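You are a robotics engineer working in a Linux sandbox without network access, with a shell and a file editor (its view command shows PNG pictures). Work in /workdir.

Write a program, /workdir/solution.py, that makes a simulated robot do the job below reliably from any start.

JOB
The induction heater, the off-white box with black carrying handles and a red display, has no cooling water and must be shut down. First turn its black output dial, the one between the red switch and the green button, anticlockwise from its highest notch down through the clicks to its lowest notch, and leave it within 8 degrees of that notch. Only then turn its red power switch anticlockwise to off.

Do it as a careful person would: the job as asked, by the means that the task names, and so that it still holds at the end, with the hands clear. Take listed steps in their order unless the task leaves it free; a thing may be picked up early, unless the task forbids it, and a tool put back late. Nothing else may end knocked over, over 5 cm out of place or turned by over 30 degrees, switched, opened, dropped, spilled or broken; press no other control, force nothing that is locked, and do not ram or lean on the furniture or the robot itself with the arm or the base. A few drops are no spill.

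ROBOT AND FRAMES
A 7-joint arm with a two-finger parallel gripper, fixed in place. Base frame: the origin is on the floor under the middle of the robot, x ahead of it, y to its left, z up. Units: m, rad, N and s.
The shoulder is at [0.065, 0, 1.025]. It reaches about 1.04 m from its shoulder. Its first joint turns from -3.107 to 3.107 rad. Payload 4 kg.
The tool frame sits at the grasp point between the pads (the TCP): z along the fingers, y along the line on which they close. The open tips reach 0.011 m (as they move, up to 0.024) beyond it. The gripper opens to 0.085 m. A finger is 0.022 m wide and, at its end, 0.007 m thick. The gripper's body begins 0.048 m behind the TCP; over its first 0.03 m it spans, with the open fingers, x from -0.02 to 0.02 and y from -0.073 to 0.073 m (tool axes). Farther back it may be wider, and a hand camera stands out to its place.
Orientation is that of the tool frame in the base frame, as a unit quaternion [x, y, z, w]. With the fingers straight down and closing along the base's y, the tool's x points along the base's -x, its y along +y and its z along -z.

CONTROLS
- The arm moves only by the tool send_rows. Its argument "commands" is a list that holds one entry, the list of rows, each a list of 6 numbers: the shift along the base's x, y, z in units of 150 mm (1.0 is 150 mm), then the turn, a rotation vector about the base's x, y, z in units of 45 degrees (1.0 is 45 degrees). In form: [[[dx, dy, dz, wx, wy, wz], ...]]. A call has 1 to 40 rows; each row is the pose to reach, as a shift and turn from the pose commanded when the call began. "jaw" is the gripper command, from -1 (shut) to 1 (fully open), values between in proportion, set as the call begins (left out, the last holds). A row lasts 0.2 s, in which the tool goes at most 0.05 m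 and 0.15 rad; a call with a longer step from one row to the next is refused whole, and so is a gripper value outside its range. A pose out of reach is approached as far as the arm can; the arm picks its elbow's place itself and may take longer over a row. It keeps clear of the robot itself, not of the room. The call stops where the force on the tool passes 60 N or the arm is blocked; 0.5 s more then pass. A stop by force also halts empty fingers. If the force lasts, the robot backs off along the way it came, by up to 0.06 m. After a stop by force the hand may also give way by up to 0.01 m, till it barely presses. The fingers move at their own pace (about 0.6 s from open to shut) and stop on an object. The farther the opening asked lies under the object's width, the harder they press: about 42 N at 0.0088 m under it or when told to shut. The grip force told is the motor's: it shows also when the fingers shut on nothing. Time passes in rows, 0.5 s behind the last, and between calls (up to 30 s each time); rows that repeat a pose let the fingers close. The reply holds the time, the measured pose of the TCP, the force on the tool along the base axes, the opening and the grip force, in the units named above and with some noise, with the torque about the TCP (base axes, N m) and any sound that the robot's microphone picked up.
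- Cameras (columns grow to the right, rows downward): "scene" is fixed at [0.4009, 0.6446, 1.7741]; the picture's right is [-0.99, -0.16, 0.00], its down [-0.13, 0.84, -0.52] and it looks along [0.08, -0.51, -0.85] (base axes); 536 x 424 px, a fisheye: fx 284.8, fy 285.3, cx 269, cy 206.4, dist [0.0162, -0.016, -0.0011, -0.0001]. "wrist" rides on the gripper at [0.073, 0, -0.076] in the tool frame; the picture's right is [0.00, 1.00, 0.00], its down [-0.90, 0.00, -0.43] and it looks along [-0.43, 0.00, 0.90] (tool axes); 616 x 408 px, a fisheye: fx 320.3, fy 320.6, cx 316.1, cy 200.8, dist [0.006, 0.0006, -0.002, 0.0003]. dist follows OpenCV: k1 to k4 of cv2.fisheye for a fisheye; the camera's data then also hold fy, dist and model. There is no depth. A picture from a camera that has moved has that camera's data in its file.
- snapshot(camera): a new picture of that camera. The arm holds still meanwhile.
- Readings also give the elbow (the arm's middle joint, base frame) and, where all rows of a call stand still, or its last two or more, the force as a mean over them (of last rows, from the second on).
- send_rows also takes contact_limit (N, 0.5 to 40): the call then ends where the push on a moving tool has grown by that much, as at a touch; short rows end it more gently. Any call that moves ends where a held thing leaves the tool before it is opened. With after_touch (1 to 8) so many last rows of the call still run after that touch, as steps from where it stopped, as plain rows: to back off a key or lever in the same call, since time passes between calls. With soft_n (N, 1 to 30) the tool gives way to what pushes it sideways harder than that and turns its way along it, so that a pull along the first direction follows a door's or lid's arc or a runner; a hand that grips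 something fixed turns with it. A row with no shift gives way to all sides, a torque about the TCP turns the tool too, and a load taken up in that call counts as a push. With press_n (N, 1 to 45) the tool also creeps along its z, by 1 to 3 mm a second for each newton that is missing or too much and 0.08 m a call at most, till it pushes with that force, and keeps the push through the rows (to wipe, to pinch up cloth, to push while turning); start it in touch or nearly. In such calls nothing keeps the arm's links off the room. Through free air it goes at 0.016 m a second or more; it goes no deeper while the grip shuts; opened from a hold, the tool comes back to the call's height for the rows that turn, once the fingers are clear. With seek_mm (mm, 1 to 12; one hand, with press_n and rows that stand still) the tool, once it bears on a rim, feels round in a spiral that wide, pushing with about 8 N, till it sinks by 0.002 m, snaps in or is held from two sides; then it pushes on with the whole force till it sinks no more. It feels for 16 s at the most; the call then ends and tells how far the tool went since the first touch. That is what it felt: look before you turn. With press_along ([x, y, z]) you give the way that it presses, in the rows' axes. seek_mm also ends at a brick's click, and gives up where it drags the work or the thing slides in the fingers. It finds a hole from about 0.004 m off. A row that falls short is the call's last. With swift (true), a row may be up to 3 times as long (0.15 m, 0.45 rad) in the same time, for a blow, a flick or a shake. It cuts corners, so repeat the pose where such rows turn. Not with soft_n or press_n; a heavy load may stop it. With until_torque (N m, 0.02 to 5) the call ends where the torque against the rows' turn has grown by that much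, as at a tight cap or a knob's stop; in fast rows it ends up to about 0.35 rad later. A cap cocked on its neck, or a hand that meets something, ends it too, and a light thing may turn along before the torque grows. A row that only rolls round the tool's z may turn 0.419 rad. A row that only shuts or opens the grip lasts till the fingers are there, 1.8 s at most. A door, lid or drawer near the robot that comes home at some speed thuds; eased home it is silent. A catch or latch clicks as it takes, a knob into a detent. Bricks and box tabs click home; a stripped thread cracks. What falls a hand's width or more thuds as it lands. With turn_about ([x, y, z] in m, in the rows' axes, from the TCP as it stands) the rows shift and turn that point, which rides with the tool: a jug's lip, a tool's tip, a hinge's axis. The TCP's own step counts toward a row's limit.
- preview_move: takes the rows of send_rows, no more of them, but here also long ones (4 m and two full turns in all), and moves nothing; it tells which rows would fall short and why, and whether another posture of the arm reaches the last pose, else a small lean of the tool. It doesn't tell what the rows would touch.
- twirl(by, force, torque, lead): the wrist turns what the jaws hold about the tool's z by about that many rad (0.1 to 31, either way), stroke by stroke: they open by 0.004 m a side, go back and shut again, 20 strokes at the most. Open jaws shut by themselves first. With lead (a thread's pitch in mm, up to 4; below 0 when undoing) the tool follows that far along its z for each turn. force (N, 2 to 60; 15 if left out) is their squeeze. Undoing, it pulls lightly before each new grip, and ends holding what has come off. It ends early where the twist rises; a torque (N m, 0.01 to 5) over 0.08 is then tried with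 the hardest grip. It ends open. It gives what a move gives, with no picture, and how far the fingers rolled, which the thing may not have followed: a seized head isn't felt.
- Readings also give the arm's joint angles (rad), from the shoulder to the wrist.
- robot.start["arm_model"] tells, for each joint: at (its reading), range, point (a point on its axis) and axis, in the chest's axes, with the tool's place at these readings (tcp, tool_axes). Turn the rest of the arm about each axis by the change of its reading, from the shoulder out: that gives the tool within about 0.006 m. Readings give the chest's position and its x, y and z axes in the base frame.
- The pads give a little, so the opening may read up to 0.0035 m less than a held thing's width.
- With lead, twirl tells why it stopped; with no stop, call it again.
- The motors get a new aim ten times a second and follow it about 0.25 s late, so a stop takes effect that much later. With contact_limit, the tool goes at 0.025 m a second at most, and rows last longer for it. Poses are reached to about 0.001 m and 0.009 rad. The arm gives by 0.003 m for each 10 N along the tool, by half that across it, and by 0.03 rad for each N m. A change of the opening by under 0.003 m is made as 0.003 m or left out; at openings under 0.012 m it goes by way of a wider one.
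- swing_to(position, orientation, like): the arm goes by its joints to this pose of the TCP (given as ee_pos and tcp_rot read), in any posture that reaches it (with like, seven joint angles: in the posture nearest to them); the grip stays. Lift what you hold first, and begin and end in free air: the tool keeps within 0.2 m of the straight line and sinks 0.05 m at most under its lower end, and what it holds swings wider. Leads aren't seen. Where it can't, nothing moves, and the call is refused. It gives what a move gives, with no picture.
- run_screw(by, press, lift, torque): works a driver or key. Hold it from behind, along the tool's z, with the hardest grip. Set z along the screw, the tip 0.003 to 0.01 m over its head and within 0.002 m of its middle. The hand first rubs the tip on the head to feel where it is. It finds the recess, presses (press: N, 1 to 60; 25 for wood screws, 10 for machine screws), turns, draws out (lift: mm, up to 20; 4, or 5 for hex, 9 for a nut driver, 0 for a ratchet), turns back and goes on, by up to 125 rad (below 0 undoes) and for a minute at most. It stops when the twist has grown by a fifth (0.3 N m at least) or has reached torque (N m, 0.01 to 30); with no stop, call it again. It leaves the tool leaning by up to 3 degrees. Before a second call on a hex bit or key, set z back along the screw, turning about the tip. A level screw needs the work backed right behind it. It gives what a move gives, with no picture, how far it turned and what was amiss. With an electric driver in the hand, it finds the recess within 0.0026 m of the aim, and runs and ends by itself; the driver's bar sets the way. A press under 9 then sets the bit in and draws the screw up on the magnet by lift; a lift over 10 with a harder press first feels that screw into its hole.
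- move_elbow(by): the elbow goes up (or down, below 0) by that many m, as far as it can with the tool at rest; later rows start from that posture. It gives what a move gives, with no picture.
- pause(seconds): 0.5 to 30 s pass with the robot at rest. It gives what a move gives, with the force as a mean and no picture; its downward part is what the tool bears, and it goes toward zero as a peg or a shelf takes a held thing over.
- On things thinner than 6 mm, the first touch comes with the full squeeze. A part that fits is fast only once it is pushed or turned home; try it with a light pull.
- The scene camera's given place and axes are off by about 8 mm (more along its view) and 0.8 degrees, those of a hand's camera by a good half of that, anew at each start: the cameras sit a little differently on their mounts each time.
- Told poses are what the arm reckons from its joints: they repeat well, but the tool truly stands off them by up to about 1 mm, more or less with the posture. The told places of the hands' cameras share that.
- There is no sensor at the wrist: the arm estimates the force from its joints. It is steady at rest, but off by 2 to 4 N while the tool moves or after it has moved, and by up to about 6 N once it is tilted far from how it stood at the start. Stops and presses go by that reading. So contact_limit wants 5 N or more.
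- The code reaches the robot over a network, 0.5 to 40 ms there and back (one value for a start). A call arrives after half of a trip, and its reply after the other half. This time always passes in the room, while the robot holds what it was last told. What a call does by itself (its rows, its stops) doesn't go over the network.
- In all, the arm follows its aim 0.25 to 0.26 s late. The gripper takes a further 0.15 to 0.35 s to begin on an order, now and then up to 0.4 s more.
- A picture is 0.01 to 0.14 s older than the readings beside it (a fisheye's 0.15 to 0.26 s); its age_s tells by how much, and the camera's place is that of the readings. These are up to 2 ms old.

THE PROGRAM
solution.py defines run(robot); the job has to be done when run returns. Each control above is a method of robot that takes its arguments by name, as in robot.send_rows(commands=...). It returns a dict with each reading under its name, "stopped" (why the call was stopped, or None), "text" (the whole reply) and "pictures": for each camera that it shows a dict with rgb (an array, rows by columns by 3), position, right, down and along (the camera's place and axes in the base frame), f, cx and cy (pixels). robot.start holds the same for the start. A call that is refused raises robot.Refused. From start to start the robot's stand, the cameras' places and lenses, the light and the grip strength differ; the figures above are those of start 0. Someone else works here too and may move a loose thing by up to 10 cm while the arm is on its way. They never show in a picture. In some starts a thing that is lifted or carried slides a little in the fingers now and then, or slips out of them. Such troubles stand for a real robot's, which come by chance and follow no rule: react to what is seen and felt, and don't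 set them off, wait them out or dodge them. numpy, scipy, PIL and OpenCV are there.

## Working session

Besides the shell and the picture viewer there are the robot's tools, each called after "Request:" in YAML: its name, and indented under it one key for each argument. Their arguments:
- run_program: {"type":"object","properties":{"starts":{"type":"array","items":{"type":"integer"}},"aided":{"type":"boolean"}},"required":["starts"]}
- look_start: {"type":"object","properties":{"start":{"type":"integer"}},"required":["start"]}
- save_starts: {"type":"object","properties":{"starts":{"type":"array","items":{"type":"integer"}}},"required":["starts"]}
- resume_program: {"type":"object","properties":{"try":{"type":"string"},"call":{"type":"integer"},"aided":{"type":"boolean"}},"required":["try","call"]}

Start 0 reads:
clock: 0.0
ee_pos: [0.083, 0.3667, 1.2332]
tcp_rot: [0.0, 1.0, 0.0, 0.0]
force: [0.0, 0.0, 0.0]
ft_torque: [0.0, 0.0, 0.0]
width: 0.0852
grasp_force: 0.0
joint angles: [1.51, 0.168, 0.007, 1.07, -0.002, 1.904, 1.639]
elbow: [0.07, 0.0701, 1.4402]
chest position: [0.0, -0.0003, 1.0249]
chest axes: [[1.0, -0.0002, 0.0], [0.0002, 1.0, 0.0], [0.0, 0.0, 1.0]]
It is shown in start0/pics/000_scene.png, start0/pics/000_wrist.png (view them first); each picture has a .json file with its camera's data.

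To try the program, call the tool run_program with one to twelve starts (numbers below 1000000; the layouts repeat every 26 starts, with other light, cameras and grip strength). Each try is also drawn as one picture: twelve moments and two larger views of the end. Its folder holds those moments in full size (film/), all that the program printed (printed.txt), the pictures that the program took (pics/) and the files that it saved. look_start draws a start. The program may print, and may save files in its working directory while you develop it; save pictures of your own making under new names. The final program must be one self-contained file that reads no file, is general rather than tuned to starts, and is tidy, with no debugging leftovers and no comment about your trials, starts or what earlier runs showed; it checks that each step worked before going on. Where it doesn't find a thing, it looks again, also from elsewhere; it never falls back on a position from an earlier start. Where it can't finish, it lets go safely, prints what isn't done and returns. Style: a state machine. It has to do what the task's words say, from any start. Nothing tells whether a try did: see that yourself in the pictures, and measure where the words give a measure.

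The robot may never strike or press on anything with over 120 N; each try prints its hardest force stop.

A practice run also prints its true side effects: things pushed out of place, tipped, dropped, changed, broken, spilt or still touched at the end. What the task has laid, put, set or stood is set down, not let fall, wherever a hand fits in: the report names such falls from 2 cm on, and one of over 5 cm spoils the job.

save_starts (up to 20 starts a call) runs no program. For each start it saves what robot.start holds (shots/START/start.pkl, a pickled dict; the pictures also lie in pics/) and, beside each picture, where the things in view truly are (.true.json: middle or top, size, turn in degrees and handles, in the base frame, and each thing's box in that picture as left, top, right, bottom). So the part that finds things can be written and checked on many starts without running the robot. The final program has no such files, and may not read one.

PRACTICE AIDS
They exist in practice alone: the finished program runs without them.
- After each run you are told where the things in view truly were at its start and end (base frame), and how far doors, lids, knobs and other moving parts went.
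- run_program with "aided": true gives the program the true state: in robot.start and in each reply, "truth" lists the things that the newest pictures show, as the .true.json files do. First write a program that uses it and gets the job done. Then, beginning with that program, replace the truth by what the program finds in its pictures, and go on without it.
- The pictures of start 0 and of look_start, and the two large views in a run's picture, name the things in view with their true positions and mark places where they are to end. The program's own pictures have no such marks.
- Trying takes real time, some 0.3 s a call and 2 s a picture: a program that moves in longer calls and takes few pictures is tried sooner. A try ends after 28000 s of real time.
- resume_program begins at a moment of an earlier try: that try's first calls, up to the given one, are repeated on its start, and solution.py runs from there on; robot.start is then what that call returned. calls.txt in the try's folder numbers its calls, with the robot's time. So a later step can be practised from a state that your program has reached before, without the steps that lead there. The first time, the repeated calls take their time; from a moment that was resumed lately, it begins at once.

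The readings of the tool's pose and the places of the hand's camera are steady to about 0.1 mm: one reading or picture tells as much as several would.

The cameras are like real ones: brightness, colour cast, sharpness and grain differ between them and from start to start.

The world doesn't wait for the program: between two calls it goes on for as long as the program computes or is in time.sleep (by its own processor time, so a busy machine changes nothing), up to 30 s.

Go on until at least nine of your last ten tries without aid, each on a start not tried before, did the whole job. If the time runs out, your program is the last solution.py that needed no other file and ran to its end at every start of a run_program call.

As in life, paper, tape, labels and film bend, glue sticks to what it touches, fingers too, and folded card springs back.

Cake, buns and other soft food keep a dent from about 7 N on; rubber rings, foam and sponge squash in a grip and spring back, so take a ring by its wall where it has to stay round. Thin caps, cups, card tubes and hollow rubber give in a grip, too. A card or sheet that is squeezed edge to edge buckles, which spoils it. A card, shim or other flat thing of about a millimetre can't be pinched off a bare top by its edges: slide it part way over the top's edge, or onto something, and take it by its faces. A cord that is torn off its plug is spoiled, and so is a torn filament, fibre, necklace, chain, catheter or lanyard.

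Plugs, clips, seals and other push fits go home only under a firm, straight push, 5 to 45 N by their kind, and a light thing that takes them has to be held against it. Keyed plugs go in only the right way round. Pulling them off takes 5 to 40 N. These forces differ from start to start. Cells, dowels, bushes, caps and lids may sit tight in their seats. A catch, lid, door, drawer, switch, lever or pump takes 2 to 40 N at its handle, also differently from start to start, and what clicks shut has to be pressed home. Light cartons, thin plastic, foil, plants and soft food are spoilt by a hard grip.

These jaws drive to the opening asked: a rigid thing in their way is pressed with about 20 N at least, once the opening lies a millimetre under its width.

```bash
cd /workdir; ls -laR . | head -50; cat start0/pics/*.json; nproc; python3 -V
```

```text
.:
total 16
drwxr-xr-x  4 agent agent 4096 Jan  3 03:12 .
drwxr-xr-x 22 root  root  4096 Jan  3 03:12 ..
drwxr-xr-x  2 agent agent 4096 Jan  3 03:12 pics
drwxr-xr-x  3 agent agent 4096 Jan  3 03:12 start0

./pics:
total 8
drwxr-xr-x 2 agent agent 4096 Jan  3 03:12 .
drwxr-xr-x 4 agent agent 4096 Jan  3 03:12 ..

./start0:
total 12
drwxr-xr-x 3 agent agent 4096 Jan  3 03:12 .
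drwxr-xr-x 4 agent agent 4096 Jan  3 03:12 ..
drwxr-xr-x 2 agent agent 4096 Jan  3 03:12 pics

./start0/pics:
total 684
drwxr-xr-x 2 agent agent   4096 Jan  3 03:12 .
drwxr-xr-x 3 agent agent   4096 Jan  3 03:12 ..
-rw-r--r-- 1 agent agent    275 Jan  1  1970 000_scene.json
-rw-r--r-- 1 agent agent 344833 Jan  1  1970 000_scene.png
-rw-r--r-- 1 agent agent    264 Jan  1  1970 000_wrist.json
-rw-r--r-- 1 agent agent 333822 Jan  1  1970 000_wrist.png
{"position": [0.4009, 0.6446, 1.7741], "right": [-0.9875, -0.1574, 0.0], "down": [-0.1344, 0.8428, -0.5212], "along": [0.082, -0.5147, -0.8535], "f": 284.8, "cx": 269.0, "cy": 206.4, "fy": 285.3, "dist": [0.0162, -0.016, -0.0011, -0.0001], "model": "fisheye", "age_s": 0.234}{"position": [0.0092, 0.3666, 1.3093], "right": [0.0006, 1.0, -0.0], "down": [0.9029, -0.0006, 0.43], "along": [0.43, -0.0003, -0.9029], "f": 320.3, "cx": 316.1, "cy": 200.8, "fy": 320.6, "dist": [0.006, 0.0006, -0.002, 0.0003], "model": "fisheye", "age_s": 0.227}2
Python 3.13.15
```

View /workdir/start0/pics/000_scene.png

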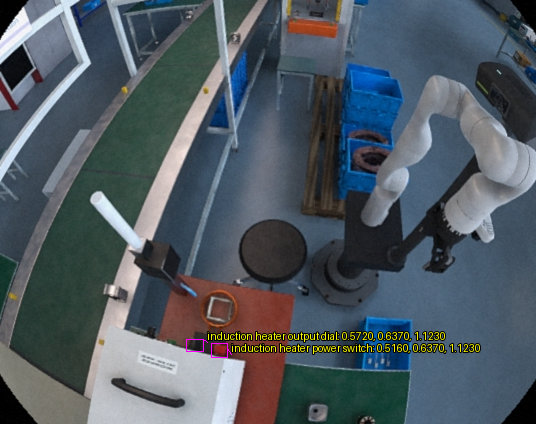

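View /workdir/start0/pics/000_wrist.png

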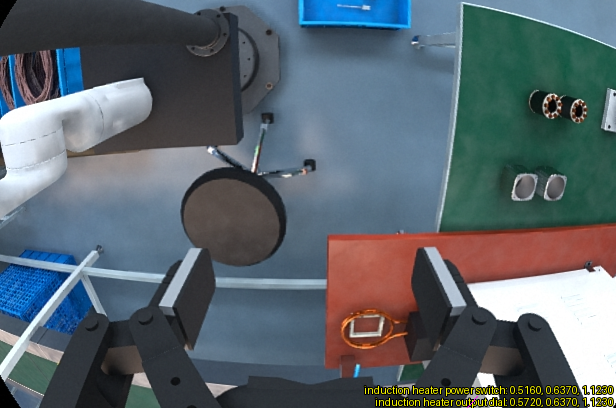

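Request:
save_starts:
  starts: [0,1,2,3,4,5,6,7,8,9,10,11,12,13,14,15,16,17,18,19]

```text
shots/0: start.pkl, pics/000_scene.true.json, pics/000_wrist.true.json
shots/1: start.pkl, pics/000_scene.true.json, pics/000_wrist.true.json
shots/2: start.pkl, pics/000_scene.true.json, pics/000_wrist.true.json
shots/3: start.pkl, pics/000_scene.true.json, pics/000_wrist.true.json
shots/4: start.pkl, pics/000_scene.true.json, pics/000_wrist.true.json
shots/5: start.pkl, pics/000_scene.true.json, pics/000_wrist.true.json
shots/6: start.pkl, pics/000_scene.true.json, pics/000_wrist.true.json
shots/7: start.pkl, pics/000_scene.true.json, pics/000_wrist.true.json
shots/8: start.pkl, pics/000_scene.true.json, pics/000_wrist.true.json
shots/9: start.pkl, pics/000_scene.true.json, pics/000_wrist.true.json
shots/10: start.pkl, pics/000_scene.true.json, pics/000_wrist.true.json
shots/11: start.pkl, pics/000_scene.true.json, pics/000_wrist.true.json
shots/12: start.pkl, pics/000_scene.true.json, pics/000_wrist.true.json
shots/13: start.pkl, pics/000_scene.true.json, pics/000_wrist.true.json
shots/14: start.pkl, pics/000_scene.true.json, pics/000_wrist.true.json
shots/15: start.pkl, pics/000_scene.true.json, pics/000_wrist.true.json
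shots/16: start.pkl, pics/000_scene.true.json, pics/000_wrist.true.json
shots/17: start.pkl, pics/000_scene.true.json, pics/000_wrist.true.json
shots/18: start.pkl, pics/000_scene.true.json, pics/000_wrist.true.json
shots/19: start.pkl, pics/000_scene.true.json, pics/000_wrist.true.json
```

Request:
look_start:
  start: 1

```text
clock: 0.0
ee_pos: [0.3767, 0.008, 1.2332]
tcp_rot: [0.0, 1.0, 0.001, 0.001]
force: [0.0, 0.0, 0.0]
ft_torque: [0.0, 0.0, 0.0]
width: 0.0851
grasp_force: 0.1
joint angles: [1.965, -0.394, 1.297, 1.243, 0.415, 1.976, 2.623]
elbow: [0.1291, -0.1401, 1.4161]
chest position: [-0.0001, -0.0001, 1.0247]
chest axes: [[1.0, 0.0, 0.0], [0.0, 1.0, 0.0], [0.0, 0.0, 1.0]]
pictures: runs/002_start1/pics/000_scene.png, runs/002_start1/pics/000_wrist.png
```

```bash
cd /workdir; cat shots/0/pics/*.true.json; python3 -c "
import pickle
d=pickle.load(open('shots/0/start.pkl','rb'))
for k,v in d.items():
    if k=='pictures':
        for c,p in v.items(): print(c,{a:(b if a!='rgb' else b.shape) for a,b in p.items()})
    else: print(k,v)
"
```

```text
{"time_s": 0.0, "things": [{"name": "induction heater output dial", "centre": [0.572, 0.637, 1.123], "handles": [[0.572, 0.633, 1.123]], "moves": "turns", "axis": [0.0, 1.0, 0.0], "pivot": [0.572, 0.649, 1.123], "now": 120.0, "shut_open": [0.0, 120.0], "box": [186, 339, 203, 351]}, {"name": "induction heater power switch", "centre": [0.516, 0.637, 1.123], "handles": [[0.516, 0.633, 1.123]], "moves": "turns", "axis": [0.0, 1.0, 0.0], "pivot": [0.516, 0.649, 1.123], "now": 90.0, "shut_open": [0.0, 90.0], "box": [211, 343, 227, 357]}]}{"time_s": 0.0, "things": [{"name": "induction heater output dial", "centre": [0.572, 0.637, 1.123], "handles": [[0.572, 0.633, 1.123]], "moves": "turns", "axis": [0.0, 1.0, 0.0], "pivot":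 [0.572, 0.649, 1.123], "now": 120.0, "shut_open": [0.0, 120.0], "box": [455, 425, 480, 446]}, {"name": "induction heater power switch", "centre": [0.516, 0.637, 1.123], "handles": [[0.516, 0.633, 1.123]], "moves": "turns", "axis": [0.0, 1.0, 0.0], "pivot": [0.516, 0.649, 1.123], "now": 90.0, "shut_open": [0.0, 90.0], "box": [464, 411, 490, 434]}]}stopped None
text clock: 0.0
ee_pos: [0.083, 0.3667, 1.2332]
tcp_rot: [0.0, 1.0, 0.0, 0.0]
force: [0.0, 0.0, 0.0]
ft_torque: [0.0, 0.0, 0.0]
width: 0.0852
grasp_force: 0.0
joint angles: [1.51, 0.168, 0.007, 1.07, -0.002, 1.904, 1.639]
elbow: [0.07, 0.0701, 1.4402]
chest position: [0.0, -0.0003, 1.0249]
chest axes: [[1.0, -0.0002, 0.0], [0.0002, 1.0, 0.0], [0.0, 0.0, 1.0]]
clock 0.0
ee_pos [0.083, 0.3667, 1.2332]
tcp_rot [0.0, 1.0, 0.0, 0.0]
force [0.0, 0.0, 0.0]
ft_torque [0.0, 0.0, 0.0]
width 0.0852
grasp_force 0.0
joint angles [1.51, 0.168, 0.007, 1.07, -0.002, 1.904, 1.639]
elbow [0.07, 0.0701, 1.4402]
chest position [0.0, -0.0003, 1.0249]
chest axes [[1.0, -0.0002, 0.0], [0.0002, 1.0, 0.0], [0.0, 0.0, 1.0]]
scene {'position': array([0.4009, 0.6446, 1.7741]), 'right': array([-0.9875, -0.1574,  0.    ]), 'down': array([-0.1344,  0.8428, -0.5212]), 'along': array([ 0.082 , -0.5147, -0.8535]), 'f': 284.8, 'cx': 269.0, 'cy': 206.4, 'fy': 285.3, 'dist': array([ 0.0162, -0.016 , -0.0011, -0.0001]), 'model': 'fisheye', 'age_s': 0.234, 'rgb': (424, 536, 3)}
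wrist {'position': array([0.0092, 0.3666, 1.3093]), 'right': array([ 6.e-04,  1.e+00, -0.e+00]), 'down': array([ 9.029e-01, -6.000e-04,  4.300e-01]), 'along': array([ 4.300e-01, -3.000e-04, -9.029e-01]), 'f': 320.3, 'cx': 316.1, 'cy': 200.8, 'fy': 320.6, 'dist': array([ 0.006 ,  0.0006, -0.002 ,  0.0003]), 'model': 'fisheye', 'age_s': 0.227, 'rgb': (408, 616, 3)}
arm_model {'at': [1.50919, 0.16808, 0.00628, 1.06901, -0.00122, 1.9045, 1.63834], 'range': [[-3.05433, 3.05433], [-2.19911, 2.19911], [-3.05433, 3.05433], [0.03491, 2.53073], [-3.05433, 3.05433], [-2.04204, 2.04204], [-3.05433, 3.05433]], 'point': [[0.06, 0.0, -0.1284], [0.0654, -0.0003, 0.0], [0.0739, 0.0344, 0.2074], [0.0697, 0.0699, 0.4148], [0.0766, 0.2668, 0.4831], [0.0832, 0.3667, 0.5178], [0.083, 0.3667, 0.3503]], 'axis': [[0.0, 0.0, 1.0], [-0.9981, 0.0616, 0.0], [-0.0103, -0.1669, -0.9859], [-0.9977, 0.0678, -0.001], [-0.0637, -0.9427, -0.3276], [-0.9977, 0.0674, 0.0002], [0.0002, -0.0001, 1.0]], 'slides': [False, False, False, False, False, False, False], 'tcp': [0.083, 0.3667, 0.2083], 'tool_axes': [[-1.0, -0.0002, 0.0002], [-0.0002, 1.0, 0.0001], [-0.0002, 0.0001, -1.0]]}
```

Request:
save_starts:
  starts: [20,21,22,23,24,25,26,27,28,29,30,31,32,33,34,35,36,37,38,39]

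```text
shots/20: start.pkl, pics/000_scene.true.json, pics/000_wrist.true.json
shots/21: start.pkl, pics/000_scene.true.json, pics/000_wrist.true.json
shots/22: start.pkl, pics/000_scene.true.json, pics/000_wrist.true.json
shots/23: start.pkl, pics/000_scene.true.json, pics/000_wrist.true.json
shots/24: start.pkl, pics/000_scene.true.json, pics/000_wrist.true.json
shots/25: start.pkl, pics/000_scene.true.json, pics/000_wrist.true.json
shots/26: start.pkl, pics/000_scene.true.json, pics/000_wrist.true.json
shots/27: start.pkl, pics/000_scene.true.json, pics/000_wrist.true.json
shots/28: start.pkl, pics/000_scene.true.json, pics/000_wrist.true.json
shots/29: start.pkl, pics/000_scene.true.json, pics/000_wrist.true.json
shots/30: start.pkl, pics/000_scene.true.json, pics/000_wrist.true.json
shots/31: start.pkl, pics/000_scene.true.json, pics/000_wrist.true.json
shots/32: start.pkl, pics/000_scene.true.json, pics/000_wrist.true.json
shots/33: start.pkl, pics/000_scene.true.json, pics/000_wrist.true.json
shots/34: start.pkl, pics/000_scene.true.json, pics/000_wrist.true.json
shots/35: start.pkl, pics/000_scene.true.json, pics/000_wrist.true.json
shots/36: start.pkl, pics/000_scene.true.json, pics/000_wrist.true.json
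shots/37: start.pkl, pics/000_scene.true.json, pics/000_wrist.true.json
shots/38: start.pkl, pics/000_scene.true.json, pics/000_wrist.true.json
shots/39: start.pkl, pics/000_scene.true.json, pics/000_wrist.true.json
```

View /workdir/runs/002_start1/pics/000_scene.png

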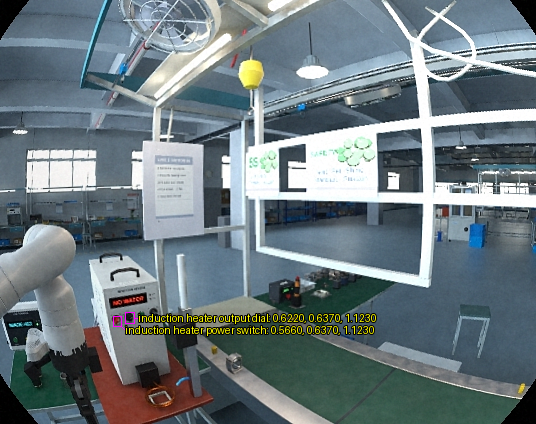

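```bash
cd /workdir; cat > ov.py <<'E'
import pickle,json,numpy as np,cv2
np.set_printoptions(precision=3,suppress=True,linewidth=200)
ims=[];ws=[]
for s in range(40):
    d=pickle.load(open(f'shots/{s}/start.pkl','rb'))
    t=json.load(open(f'shots/{s}/pics/000_scene.true.json'))['things']
    t2=json.load(open(f'shots/{s}/pics/000_wrist.true.json'))['things']
    p=d['pictures']['scene'];w=d['pictures']['wrist']
    print(s,d['ee_pos'],d['tcp_rot'],'cam',p['position'],p['along'],p['rgb'].shape,p['f'],p.get('model'),w['rgb'].shape,w['f'],w.get('model'),d['chest position'])
    print('    ',[(x['name'][17:],x['pivot'],x['axis'],x['now'],x['shut_open']) for x in (t or t2)],len(t),len(t2), d['joint angles'])
    for P,T,L in((p,t,ims),(w,t2,ws)):
        im=P['rgb'][:,:,::-1].copy()
        for x in T:
            b=x['box'];cv2.rectangle(im,(b[0]-3,b[1]-3),(b[2]+3,b[3]+3),(255,0,255),1)
        im=cv2.resize(im,(536,424));cv2.putText(im,str(s),(5,25),0,1,(0,255,255),2);L.append(im)
for n,L in(('s',ims),('w',ws)):
  for k in range(3):
    cv2.imwrite(f'pics/ov_{n}{k}.png',np.vstack([np.hstack(L[k*9+r*3:k*9+r*3+3]) for r in range(3)]))
E
python3 ov.py
```

```text
0 [0.083, 0.3667, 1.2332] [0.0, 1.0, 0.0, 0.0] cam [0.401 0.645 1.774] [ 0.082 -0.515 -0.854] (424, 536, 3) 284.8 fisheye (408, 616, 3) 320.3 fisheye [0.0, -0.0003, 1.0249]
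     [('output dial', [0.572, 0.649, 1.123], [0.0, 1.0, 0.0], 120.0, [0.0, 120.0]), ('power switch', [0.516, 0.649, 1.123], [0.0, 1.0, 0.0], 90.0, [0.0, 90.0])] 2 2 [1.51, 0.168, 0.007, 1.07, -0.002, 1.904, 1.639]
1 [0.3767, 0.008, 1.2332] [0.0, 1.0, 0.001, 0.001] cam [ 0.407 -0.492  1.623] [ 0.662  0.748 -0.048] (424, 536, 3) 284.8 fisheye (408, 616, 3) 320.3 fisheye [-0.0001, -0.0001, 1.0247]
     [('output dial', [0.622, 0.649, 1.123], [0.0, 1.0, 0.0], 120.0, [0.0, 120.0]), ('power switch', [0.566, 0.649, 1.123], [0.0, 1.0, 0.0], 90.0, [0.0, 90.0])] 2 2 [1.965, -0.394, 1.297, 1.243, 0.415, 1.976, 2.623]
2 [0.0539, 0.3721, 1.2336] [0.001, 1.0, 0.001, 0.0] cam [0.227 0.644 1.618] [ 0.651 -0.563 -0.509] (424, 536, 3) 284.8 fisheye (408, 616, 3) 320.3 fisheye [-0.0, 0.0, 1.0248]
     [('output dial', [0.622, 0.599, 1.123], [0.0, 1.0, 0.0], 120.0, [0.0, 120.0]), ('power switch', [0.566, 0.599, 1.123], [0.0, 1.0, 0.0], 90.0, [0.0, 90.0])] 2 2 [1.285, 0.204, -0.419, 1.042, 0.087, 1.909, 1.475]Traceback (most recent call last):
  File "/workdir/ov.py", line 14, in <module>
    b=x['box'];cv2.rectangle(im,(b[0]-3,b[1]-3),(b[2]+3,b[3]+3),(255,0,255),1)
      ~^^^^^^^
KeyError: 'box'
```

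```bash
cd /workdir; sed -i "s/b=x\['box'\];/b=x.get('box',[0,0,0,0]);/" ov.py; python3 ov.py
```

```text
0 [0.083, 0.3667, 1.2332] [0.0, 1.0, 0.0, 0.0] cam [0.401 0.645 1.774] [ 0.082 -0.515 -0.854] (424, 536, 3) 284.8 fisheye (408, 616, 3) 320.3 fisheye [0.0, -0.0003, 1.0249]
     [('output dial', [0.572, 0.649, 1.123], [0.0, 1.0, 0.0], 120.0, [0.0, 120.0]), ('power switch', [0.516, 0.649, 1.123], [0.0, 1.0, 0.0], 90.0, [0.0, 90.0])] 2 2 [1.51, 0.168, 0.007, 1.07, -0.002, 1.904, 1.639]
1 [0.3767, 0.008, 1.2332] [0.0, 1.0, 0.001, 0.001] cam [ 0.407 -0.492  1.623] [ 0.662  0.748 -0.048] (424, 536, 3) 284.8 fisheye (408, 616, 3) 320.3 fisheye [-0.0001, -0.0001, 1.0247]
     [('output dial', [0.622, 0.649, 1.123], [0.0, 1.0, 0.0], 120.0, [0.0, 120.0]), ('power switch', [0.566, 0.649, 1.123], [0.0, 1.0, 0.0], 90.0, [0.0, 90.0])] 2 2 [1.965, -0.394, 1.297, 1.243, 0.415, 1.976, 2.623]
2 [0.0539, 0.3721, 1.2336] [0.001, 1.0, 0.001, 0.0] cam [0.227 0.644 1.618] [ 0.651 -0.563 -0.509] (424, 536, 3) 284.8 fisheye (408, 616, 3) 320.3 fisheye [-0.0, 0.0, 1.0248]
     [('output dial', [0.622, 0.599, 1.123], [0.0, 1.0, 0.0], 120.0, [0.0, 120.0]), ('power switch', [0.566, 0.599, 1.123], [0.0, 1.0, 0.0], 90.0, [0.0, 90.0])] 2 2 [1.285, 0.204, -0.419, 1.042, 0.087, 1.909, 1.475]
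3 [0.1429, 0.3477, 1.2334] [0.0, 1.0, 0.0, 0.0] cam [ 0.406 -0.644  1.776] [ 0.52   0.544 -0.658] (424, 536, 3) 284.8 fisheye (408, 616, 3) 320.3 fisheye [0.0001, 0.0001, 1.0247]
     [('output dial', [0.572, 0.649, 1.123], [0.0, 1.0, 0.0], 120.0, [0.0, 120.0]), ('power switch', [0.516, 0.649, 1.123], [0.0, 1.0, 0.0], 90.0, [0.0, 90.0])] 2 2 [1.34, 0.143, 0.009, 1.1, 0.0, 1.899, 1.808]
4 [0.3493, 0.3004, 1.233] [-0.001, 1.0, 0.001, 0.001] cam [0.053 0.642 1.777] [ 0.29  -0.73  -0.619] (424, 536, 3) 284.8 fisheye (408, 616, 3) 320.3 fisheye [-0.0, -0.0002, 1.0249]
     [('output dial', [0.622, 0.649, 1.123], [0.0, 1.0, 0.0], 120.0, [0.0, 120.0]), ('power switch', [0.566, 0.649, 1.123], [0.0, 1.0, 0.0], 90.0, [0.0, 90.0])] 2 2 [0.754, 0.302, -0.082, 0.892, 0.026, 1.946, 2.321]
5 [0.1862, -0.3269, 1.2329] [-0.001, 1.0, -0.001, -0.001] cam [ 0.052 -0.494  1.615] [ 0.163  0.578 -0.8  ] (424, 536, 3) 284.8 fisheye (408, 616, 3) 320.3 fisheye [-0.0, -0.0001, 1.0248]
     [('output dial', [0.649, -0.572, 1.123], [1.0, 0.0, 0.0], 120.0, [0.0, 120.0]), ('power switch', [0.649, -0.516, 1.123], [1.0, 0.0, 0.0], 90.0, [0.0, 90.0])] 2 2 [-0.834, 0.122, 0.457, 1.136, -0.054, 1.895, -1.869]
6 [0.2235, 0.3033, 1.2331] [0.0, 1.0, 0.001, 0.001] cam [ 0.406 -0.494  1.617] [ 0.522  0.597 -0.609] (424, 536, 3) 284.8 fisheye (408, 616, 3) 320.3 fisheye [0.0001, 0.0001, 1.0249]
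     [('output dial', [0.572, 0.649, 1.123], [0.0, 1.0, 0.0], 120.0, [0.0, 120.0]), ('power switch', [0.516, 0.649, 1.123], [0.0, 1.0, 0.0], 90.0, [0.0, 90.0])] 2 2 [1.173, 0.106, 0.12, 1.143, -0.012, 1.892, 2.084]
7 [0.1615, 0.3395, 1.2334] [0.0, 1.0, 0.001, 0.0] cam [ 0.405 -0.492  1.618] [ 0.461  0.753 -0.47 ] (424, 536, 3) 284.8 fisheye (408, 616, 3) 320.3 fisheye [0.0, 0.0001, 1.0246]
     [('output dial', [0.622, 0.649, 1.123], [0.0, 1.0, 0.0], 120.0, [0.0, 120.0])] 1 1 [1.347, 0.133, 0.087, 1.112, -0.012, 1.897, 1.878]
8 [0.0824, 0.3665, 1.2556] [0.0, 1.0, 0.001, -0.001] cam [ 0.406 -0.644  1.776] [ 0.542  0.553 -0.633] (424, 536, 3) 284.8 fisheye (408, 616, 3) 320.3 fisheye [0.0001, -0.0001, 1.0247]
     [('output dial', [0.622, 0.599, 1.123], [0.0, 1.0, 0.0], 120.0, [0.0, 120.0]), ('power switch', [0.566, 0.599, 1.123], [0.0, 1.0, 0.0], 90.0, [0.0, 90.0])] 2 2 [1.419, 0.194, -0.124, 0.962, 0.024, 1.986, 1.611]
9 [0.4099, 0.2081, 1.2326] [0.001, 1.0, 0.0, -0.001] cam [0.4   0.656 1.774] [ 0.007  0.572 -0.821] (424, 536, 3) 284.8 fisheye (408, 616, 3) 320.3 fisheye [0.0001, -0.0001, 1.0248]
     [('output dial', [0.572, 0.649, 1.123], [0.0, 1.0, 0.0], 120.0, [0.0, 120.0]), ('power switch', [0.516, 0.649, 1.123], [0.0, 1.0, 0.0], 90.0, [0.0, 90.0])] 2 2 [0.386, 0.286, -0.243, 0.925, 0.072, 1.939, 2.548]
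10 [0.0436, 0.3731, 1.2337] [0.0, 1.0, 0.001, 0.0] cam [0.227 0.495 1.617] [ 0.654 -0.505 -0.563] (424, 536, 3) 284.8 fisheye (408, 616, 3) 320.3 fisheye [0.0, 0.0, 1.0248]
     [('output dial', [0.622, 0.649, 1.123], [0.0, 1.0, 0.0], 120.0, [0.0, 120.0]), ('power switch', [0.566, 0.649, 1.123], [0.0, 1.0, 0.0], 90.0, [0.0, 90.0])] 2 2 [1.208, 0.225, -0.583, 1.033, 0.131, 1.915, 1.408]
11 [0.3761, 0.0213, 1.2577] [0.0, 1.0, 0.001, 0.001] cam [0.409 0.498 1.776] [ 0.775 -0.179 -0.606] (424, 536, 3) 284.8 fisheye (408, 616, 3) 320.3 fisheye [0.0001, 0.0001, 1.0248]
     [('output dial', [0.622, 0.599, 1.123], [0.0, 1.0, 0.0], 120.0, [0.0, 120.0]), ('power switch', [0.566, 0.599, 1.123], [0.0, 1.0, 0.0], 90.0, [0.0, 90.0])] 2 2 [2.046, -0.34, 1.393, 1.134, 0.379, 2.037, 2.655]
12 [0.3737, 0.044, 1.2329] [0.0, 1.0, 0.001, 0.001] cam [0.407 0.5   1.615] [ 0.64   0.027 -0.768] (424, 536, 3) 284.8 fisheye (408, 616, 3) 320.3 fisheye [-0.0, -0.0001, 1.0248]
     [('output dial', [0.622, 0.649, 1.123], [0.0, 1.0, 0.0], 120.0, [0.0, 120.0]), ('power switch', [0.566, 0.649, 1.123], [0.0, 1.0, 0.0], 90.0, [0.0, 90.0])] 2 2 [2.04, -0.344, 1.349, 1.243, 0.363, 1.951, 2.578]
13 [0.4189, 0.1891, 1.2328] [-0.001, 1.0, 0.0, 0.0] cam [0.055 0.641 1.625] [ 0.478 -0.864  0.157] (424, 536, 3) 284.8 fisheye (408, 616, 3) 320.3 fisheye [-0.0, 0.0001, 1.0248]
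     [('output dial', [0.622, 0.599, 1.123], [0.0, 1.0, 0.0], 120.0, [0.0, 120.0]), ('power switch', [0.566, 0.599, 1.123], [0.0, 1.0, 0.0], 90.0, [0.0, 90.0])] 2 2 [0.264, 0.291, -0.36, 0.927, 0.108, 1.939, 2.573]
14 [0.3544, 0.127, 1.2711] [0.0, 1.0, 0.001, 0.0] cam [0.052 0.495 1.774] [ 0.237 -0.429 -0.872] (424, 536, 3) 284.8 fisheye (408, 616, 3) 320.3 fisheye [-0.0, 0.0, 1.0249]
     [('output dial', [0.622, 0.599, 1.123], [0.0, 1.0, 0.0], 120.0, [0.0, 120.0]), ('power switch', [0.566, 0.599, 1.123], [0.0, 1.0, 0.0], 90.0, [0.0, 90.0])] 2 2 [0.019, 0.112, -0.469, 1.019, 0.056, 2.021, 2.681]
15 [0.4164, 0.1963, 1.2329] [-0.001, 1.0, 0.001, 0.0] cam [0.053 0.493 1.776] [ 0.274 -0.708 -0.651] (424, 536, 3) 284.8 fisheye (408, 616, 3) 320.3 fisheye [0.0001, 0.0002, 1.0248]
     [('output dial', [0.622, 0.599, 1.123], [0.0, 1.0, 0.0], 120.0, [0.0, 120.0]), ('power switch', [0.566, 0.599, 1.123], [0.0, 1.0, 0.0], 90.0, [0.0, 90.0])] 2 2 [0.318, 0.288, -0.3, 0.925, 0.089, 1.937, 2.569]
16 [0.4197, 0.1804, 1.2329] [0.0, 1.0, 0.0, 0.0] cam [0.23  0.501 1.781] [ 0.97   0.066 -0.234] (424, 536, 3) 284.8 fisheye (408, 616, 3) 320.3 fisheye [0.0001, -0.0, 1.0248]
     [('output dial', [0.622, 0.599, 1.123], [0.0, 1.0, 0.0], 120.0, [0.0, 120.0]), ('power switch', [0.566, 0.599, 1.123], [0.0, 1.0, 0.0], 90.0, [0.0, 90.0])] 2 2 [0.271, 0.278, -0.309, 0.941, 0.089, 1.936, 2.604]
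17 [0.3191, 0.3308, 1.2325] [0.0, 1.0, -0.001, 0.0] cam [ 0.056 -0.647  1.775] [ 0.539  0.305 -0.785] (424, 536, 3) 284.8 fisheye (408, 616, 3) 320.3 fisheye [-0.0, -0.0002, 1.0248]
     [('output dial', [0.622, 0.599, 1.123], [0.0, 1.0, 0.0], 120.0, [0.0, 120.0]), ('power switch', [0.566, 0.599, 1.123], [0.0, 1.0, 0.0], 90.0, [0.0, 90.0])] 2 2 [0.942, 0.309, 0.068, 0.881, -0.021, 1.953, 2.255]
18 [0.27, -0.2621, 1.2331] [0.001, 1.0, 0.0, 0.0] cam [ 0.405 -0.645  1.616] [ 0.515  0.479 -0.711] (424, 536, 3) 284.8 fisheye (408, 616, 3) 320.3 fisheye [0.0001, 0.0, 1.0248]
     [('output dial', [0.649, -0.572, 1.123], [1.0, 0.0, 0.0], 120.0, [0.0, 120.0]), ('power switch', [0.649, -0.516, 1.123], [1.0, 0.0, 0.0], 90.0, [0.0, 90.0])] 2 2 [-0.55, 0.084, 0.403, 1.175, -0.035, 1.89, -2.201]
19 [0.3758, -0.0263, 1.2332] [-0.001, 1.0, -0.003, 0.001] cam [ 0.395 -0.493  1.617] [-0.515  0.666 -0.539] (424, 536, 3) 284.8 fisheye (408, 616, 3) 320.3 fisheye [0.0, -0.0001, 1.0248]
     [('output dial', [0.622, 0.599, 1.123], [0.0, 1.0, 0.0], 120.0, [0.0, 120.0]), ('power switch', [0.566, 0.599, 1.123], [0.0, 1.0, 0.0], 90.0, [0.0, 90.0])] 2 2 [1.894, -0.431, 1.26, 1.241, 0.457, 1.998, 2.681]
20 [0.3341, 0.1732, 1.2709] [0.0, 1.0, 0.0, -0.001] cam [ 0.222 -0.643  1.616] [ 0.221  0.702 -0.677] (424, 536, 3) 284.8 fisheye (408, 616, 3) 320.3 fisheye [-0.0002, 0.0001, 1.0248]
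     [('output dial', [0.622, 0.599, 1.123], [0.0, 1.0, 0.0], 120.0, [0.0, 120.0]), ('power switch', [0.566, 0.599, 1.123], [0.0, 1.0, 0.0], 90.0, [0.0, 90.0])] 2 2 [0.524, 0.099, -0.044, 1.021, 0.005, 2.023, 2.576]
21 [0.1689, 0.3366, 1.233] [0.001, 1.0, 0.0, 0.0] cam [ 0.403 -0.644  1.615] [ 0.299  0.587 -0.752] (424, 536, 3) 284.8 fisheye (408, 616, 3) 320.3 fisheye [-0.0002, -0.0, 1.0249]
     [('output dial', [0.622, 0.599, 1.123], [0.0, 1.0, 0.0], 120.0, [0.0, 120.0]), ('power switch', [0.566, 0.599, 1.123], [0.0, 1.0, 0.0], 90.0, [0.0, 90.0])] 2 2 [1.323, 0.131, 0.086, 1.115, -0.012, 1.895, 1.899]
22 [0.0293, 0.375, 1.233] [0.0, 1.0, 0.0, 0.0] cam [0.402 0.504 1.614] [ 0.174  0.413 -0.894] (424, 536, 3) 284.8 fisheye (408, 616, 3) 320.3 fisheye [0.0001, -0.0002, 1.0248]
     [('output dial', [0.622, 0.599, 1.123], [0.0, 1.0, 0.0], 120.0, [0.0, 120.0]), ('power switch', [0.566, 0.599, 1.123], [0.0, 1.0, 0.0], 90.0, [0.0, 90.0])] 2 2 [1.087, 0.281, -0.873, 1.019, 0.229, 1.93, 1.283]
23 [0.3763, 0.0187, 1.2331] [0.001, 1.0, 0.0, 0.001] cam [0.408 0.644 1.622] [ 0.805 -0.591 -0.059] (424, 536, 3) 284.8 fisheye (408, 616, 3) 320.3 fisheye [0.0001, -0.0001, 1.0246]
     [('output dial', [0.622, 0.599, 1.123], [0.0, 1.0, 0.0], 120.0, [0.0, 120.0]), ('power switch', [0.566, 0.599, 1.123], [0.0, 1.0, 0.0], 90.0, [0.0, 90.0])] 2 2 [1.993, -0.386, 1.307, 1.243, 0.405, 1.972, 2.601]
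24 [0.3624, 0.1018, 1.2334] [0.0, 1.0, 0.001, 0.001] cam [0.225 0.494 1.616] [ 0.486 -0.531 -0.694] (424, 536, 3) 284.8 fisheye (408, 616, 3) 320.3 fisheye [0.0001, -0.0001, 1.025]
     [('output dial', [0.622, 0.599, 1.123], [0.0, 1.0, 0.0], 120.0, [0.0, 120.0]), ('power switch', [0.566, 0.599, 1.123], [0.0, 1.0, 0.0], 90.0, [0.0, 90.0])] 2 2 [2.175, -0.25, 1.471, 1.237, 0.264, 1.916, 2.527]
25 [0.4062, 0.2151, 1.2333] [0.0, 1.0, 0.0, 0.0] cam [ 0.408 -0.495  1.619] [ 0.793  0.484 -0.37 ] (424, 536, 3) 284.8 fisheye (408, 616, 3) 320.3 fisheye [-0.0002, -0.0001, 1.0249]
     [('output dial', [0.622, 0.599, 1.123], [0.0, 1.0, 0.0], 120.0, [0.0, 120.0]), ('power switch', [0.566, 0.599, 1.123], [0.0, 1.0, 0.0], 90.0, [0.0, 90.0])] 2 2 [0.422, 0.284, -0.215, 0.923, 0.065, 1.939, 2.536]
26 [0.1578, 0.3411, 1.2332] [0.0, 1.0, 0.0, 0.0] cam [ 0.407 -0.642  1.622] [ 0.654  0.747 -0.118] (424, 536, 3) 284.8 fisheye (408, 616, 3) 320.3 fisheye [-0.0002, -0.0001, 1.0246]
     [('output dial', [0.572, 0.649, 1.123], [0.0, 1.0, 0.0], 120.0, [0.0, 120.0]), ('power switch', [0.516, 0.649, 1.123], [0.0, 1.0, 0.0], 90.0, [0.0, 90.0])] 2 2 [1.36, 0.134, 0.089, 1.11, -0.012, 1.897, 1.868]
27 [0.0547, 0.3721, 1.2339] [0.0, 1.0, 0.001, 0.0] cam [0.227 0.499 1.615] [ 0.626 -0.071 -0.777] (424, 536, 3) 284.8 fisheye (408, 616, 3) 320.3 fisheye [-0.0, -0.0001, 1.0249]
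     [('output dial', [0.622, 0.649, 1.123], [0.0, 1.0, 0.0], 120.0, [0.0, 120.0]), ('power switch', [0.566, 0.649, 1.123], [0.0, 1.0, 0.0], 90.0, [0.0, 90.0])] 2 2 [1.299, 0.201, -0.394, 1.042, 0.082, 1.909, 1.482]
28 [0.102, 0.3623, 1.2333] [0.0, 1.0, 0.0, 0.0] cam [ 0.228 -0.496  1.778] [ 0.77   0.369 -0.521] (424, 536, 3) 284.8 fisheye (408, 616, 3) 320.3 fisheye [-0.0, -0.0, 1.0249]
     [('output dial', [0.622, 0.599, 1.123], [0.0, 1.0, 0.0], 120.0, [0.0, 120.0]), ('power switch', [0.566, 0.599, 1.123], [0.0, 1.0, 0.0], 90.0, [0.0, 90.0])] 2 2 [1.452, 0.161, 0.0, 1.079, 0.0, 1.902, 1.689]
29 [0.1958, 0.3209, 1.2337] [0.001, 1.0, 0.001, 0.0] cam [ 0.403 -0.641  1.618] [ 0.278  0.811 -0.515] (424, 536, 3) 284.8 fisheye (408, 616, 3) 320.3 fisheye [-0.0001, -0.0, 1.0248]
     [('output dial', [0.572, 0.649, 1.123], [0.0, 1.0, 0.0], 120.0, [0.0, 120.0])] 1 1 [1.246, 0.117, 0.098, 1.127, -0.014, 1.895, 1.988]
30 [0.1439, 0.348, 1.234] [0.002, 1.0, 0.002, 0.0] cam [0.4   0.647 1.612] [-0.025 -0.281 -0.959] (424, 536, 3) 284.8 fisheye (408, 616, 3) 320.3 fisheye [-0.0, 0.0001, 1.0249]
     [('output dial', [0.622, 0.649, 1.123], [0.0, 1.0, 0.0], 120.0, [0.0, 120.0]), ('power switch', [0.566, 0.649, 1.123], [0.0, 1.0, 0.0], 90.0, [0.0, 90.0])] 2 2 [1.354, 0.141, 0.031, 1.098, -0.005, 1.899, 1.813]
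31 [0.2328, -0.2952, 1.2334] [0.001, 1.0, 0.0, 0.0] cam [0.057 0.647 1.616] [ 0.685 -0.311 -0.659] (424, 536, 3) 284.8 fisheye (408, 616, 3) 320.3 fisheye [-0.0002, 0.0001, 1.0247]
     [('output dial', [0.649, -0.572, 1.123], [1.0, 0.0, 0.0], 120.0, [0.0, 120.0]), ('power switch', [0.649, -0.516, 1.123], [1.0, 0.0, 0.0], 90.0, [0.0, 90.0])] 2 2 [-0.73, 0.099, 0.374, 1.155, -0.038, 1.894, -2.053]
32 [0.3764, 0.0046, 1.2329] [0.0, 1.0, 0.001, 0.001] cam [0.052 0.645 1.614] [ 0.191 -0.471 -0.861] (424, 536, 3) 284.8 fisheye (408, 616, 3) 320.3 fisheye [-0.0, 0.0001, 1.0248]
     [('output dial', [0.572, 0.649, 1.123], [0.0, 1.0, 0.0], 120.0, [0.0, 120.0]), ('power switch', [0.516, 0.649, 1.123], [0.0, 1.0, 0.0], 90.0, [0.0, 90.0])] 2 2 [1.955, -0.394, 1.297, 1.243, 0.414, 1.976, 2.634]
33 [0.1775, 0.3317, 1.2331] [0.0, 1.0, 0.0, 0.0] cam [0.403 0.644 1.615] [ 0.317 -0.614 -0.723] (424, 536, 3) 284.8 fisheye (408, 616, 3) 320.3 fisheye [-0.0001, 0.0001, 1.025]
     [('output dial', [0.622, 0.649, 1.123], [0.0, 1.0, 0.0], 120.0, [0.0, 120.0]), ('power switch', [0.566, 0.649, 1.123], [0.0, 1.0, 0.0], 90.0, [0.0, 90.0])] 2 2 [1.299, 0.126, 0.089, 1.119, -0.012, 1.895, 1.927]
34 [0.3336, 0.1733, 1.2766] [0.0, 1.0, 0.0, 0.0] cam [ 0.047 -0.64   1.624] [-0.317  0.946  0.07 ] (424, 536, 3) 284.8 fisheye (408, 616, 3) 320.3 fisheye [-0.0, 0.0001, 1.0247]
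     [('output dial', [0.622, 0.599, 1.123], [0.0, 1.0, 0.0], 120.0, [0.0, 120.0]), ('power switch', [0.566, 0.599, 1.123], [0.0, 1.0, 0.0], 90.0, [0.0, 90.0])] 2 2 [0.504, 0.106, -0.066, 0.993, 0.007, 2.042, 2.573]
35 [0.1561, 0.3417, 1.2601] [-0.001, 1.0, 0.0, 0.0] cam [ 0.407 -0.497  1.776] [ 0.67   0.316 -0.672] (424, 536, 3) 284.8 fisheye (408, 616, 3) 320.3 fisheye [-0.0001, 0.0001, 1.0249]
     [('output dial', [0.572, 0.649, 1.123], [0.0, 1.0, 0.0], 120.0, [0.0, 120.0]), ('power switch', [0.516, 0.649, 1.123], [0.0, 1.0, 0.0], 90.0, [0.0, 90.0])] 2 2 [1.309, 0.164, 0.023, 0.983, -0.003, 1.997, 1.855]
36 [0.3744, 0.0381, 1.2328] [-0.001, 1.0, 0.001, 0.0] cam [ 0.407 -0.498  1.776] [ 0.693  0.176 -0.699] (424, 536, 3) 284.8 fisheye (408, 616, 3) 320.3 fisheye [0.0, -0.0001, 1.0248]
     [('output dial', [0.622, 0.649, 1.123], [0.0, 1.0, 0.0], 120.0, [0.0, 120.0]), ('power switch', [0.566, 0.649, 1.123], [0.0, 1.0, 0.0], 90.0, [0.0, 90.0])] 2 2 [2.016, -0.339, 1.356, 1.243, 0.356, 1.95, 2.608]
37 [0.3102, 0.2123, 1.2326] [0.0, 1.0, 0.0, 0.0] cam [ 0.048 -0.49   1.624] [-0.234  0.969  0.08 ] (424, 536, 3) 284.8 fisheye (408, 616, 3) 320.3 fisheye [0.0001, 0.0001, 1.0248]
     [('output dial', [0.622, 0.599, 1.123], [0.0, 1.0, 0.0], 120.0, [0.0, 120.0]), ('power switch', [0.566, 0.599, 1.123], [0.0, 1.0, 0.0], 90.0, [0.0, 90.0])] 2 2 [0.066, 0.117, -0.754, 1.164, 0.086, 1.89, 2.351]
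38 [0.0329, 0.3743, 1.2339] [0.001, 1.0, 0.001, 0.0] cam [0.223 0.498 1.613] [ 0.311 -0.225 -0.923] (424, 536, 3) 284.8 fisheye (408, 616, 3) 320.3 fisheye [-0.0001, 0.0001, 1.0248]
     [('output dial', [0.622, 0.649, 1.123], [0.0, 1.0, 0.0], 120.0, [0.0, 120.0]), ('power switch', [0.566, 0.649, 1.123], [0.0, 1.0, 0.0], 90.0, [0.0, 90.0])] 2 2 [1.159, 0.248, -0.717, 1.025, 0.173, 1.922, 1.342]
39 [0.3717, 0.0609, 1.2331] [0.001, 1.0, 0.001, 0.001] cam [ 0.215 -0.641  1.782] [-0.506  0.851 -0.145] (424, 536, 3) 284.8 fisheye (408, 616, 3) 320.3 fisheye [0.0001, -0.0002, 1.0248]
     [('output dial', [0.622, 0.599, 1.123], [0.0, 1.0, 0.0], 120.0, [0.0, 120.0]), ('power switch', [0.566, 0.599, 1.123], [0.0, 1.0, 0.0], 90.0, [0.0, 90.0])] 2 2 [2.086, -0.328, 1.372, 1.241, 0.346, 1.944, 2.548]
```

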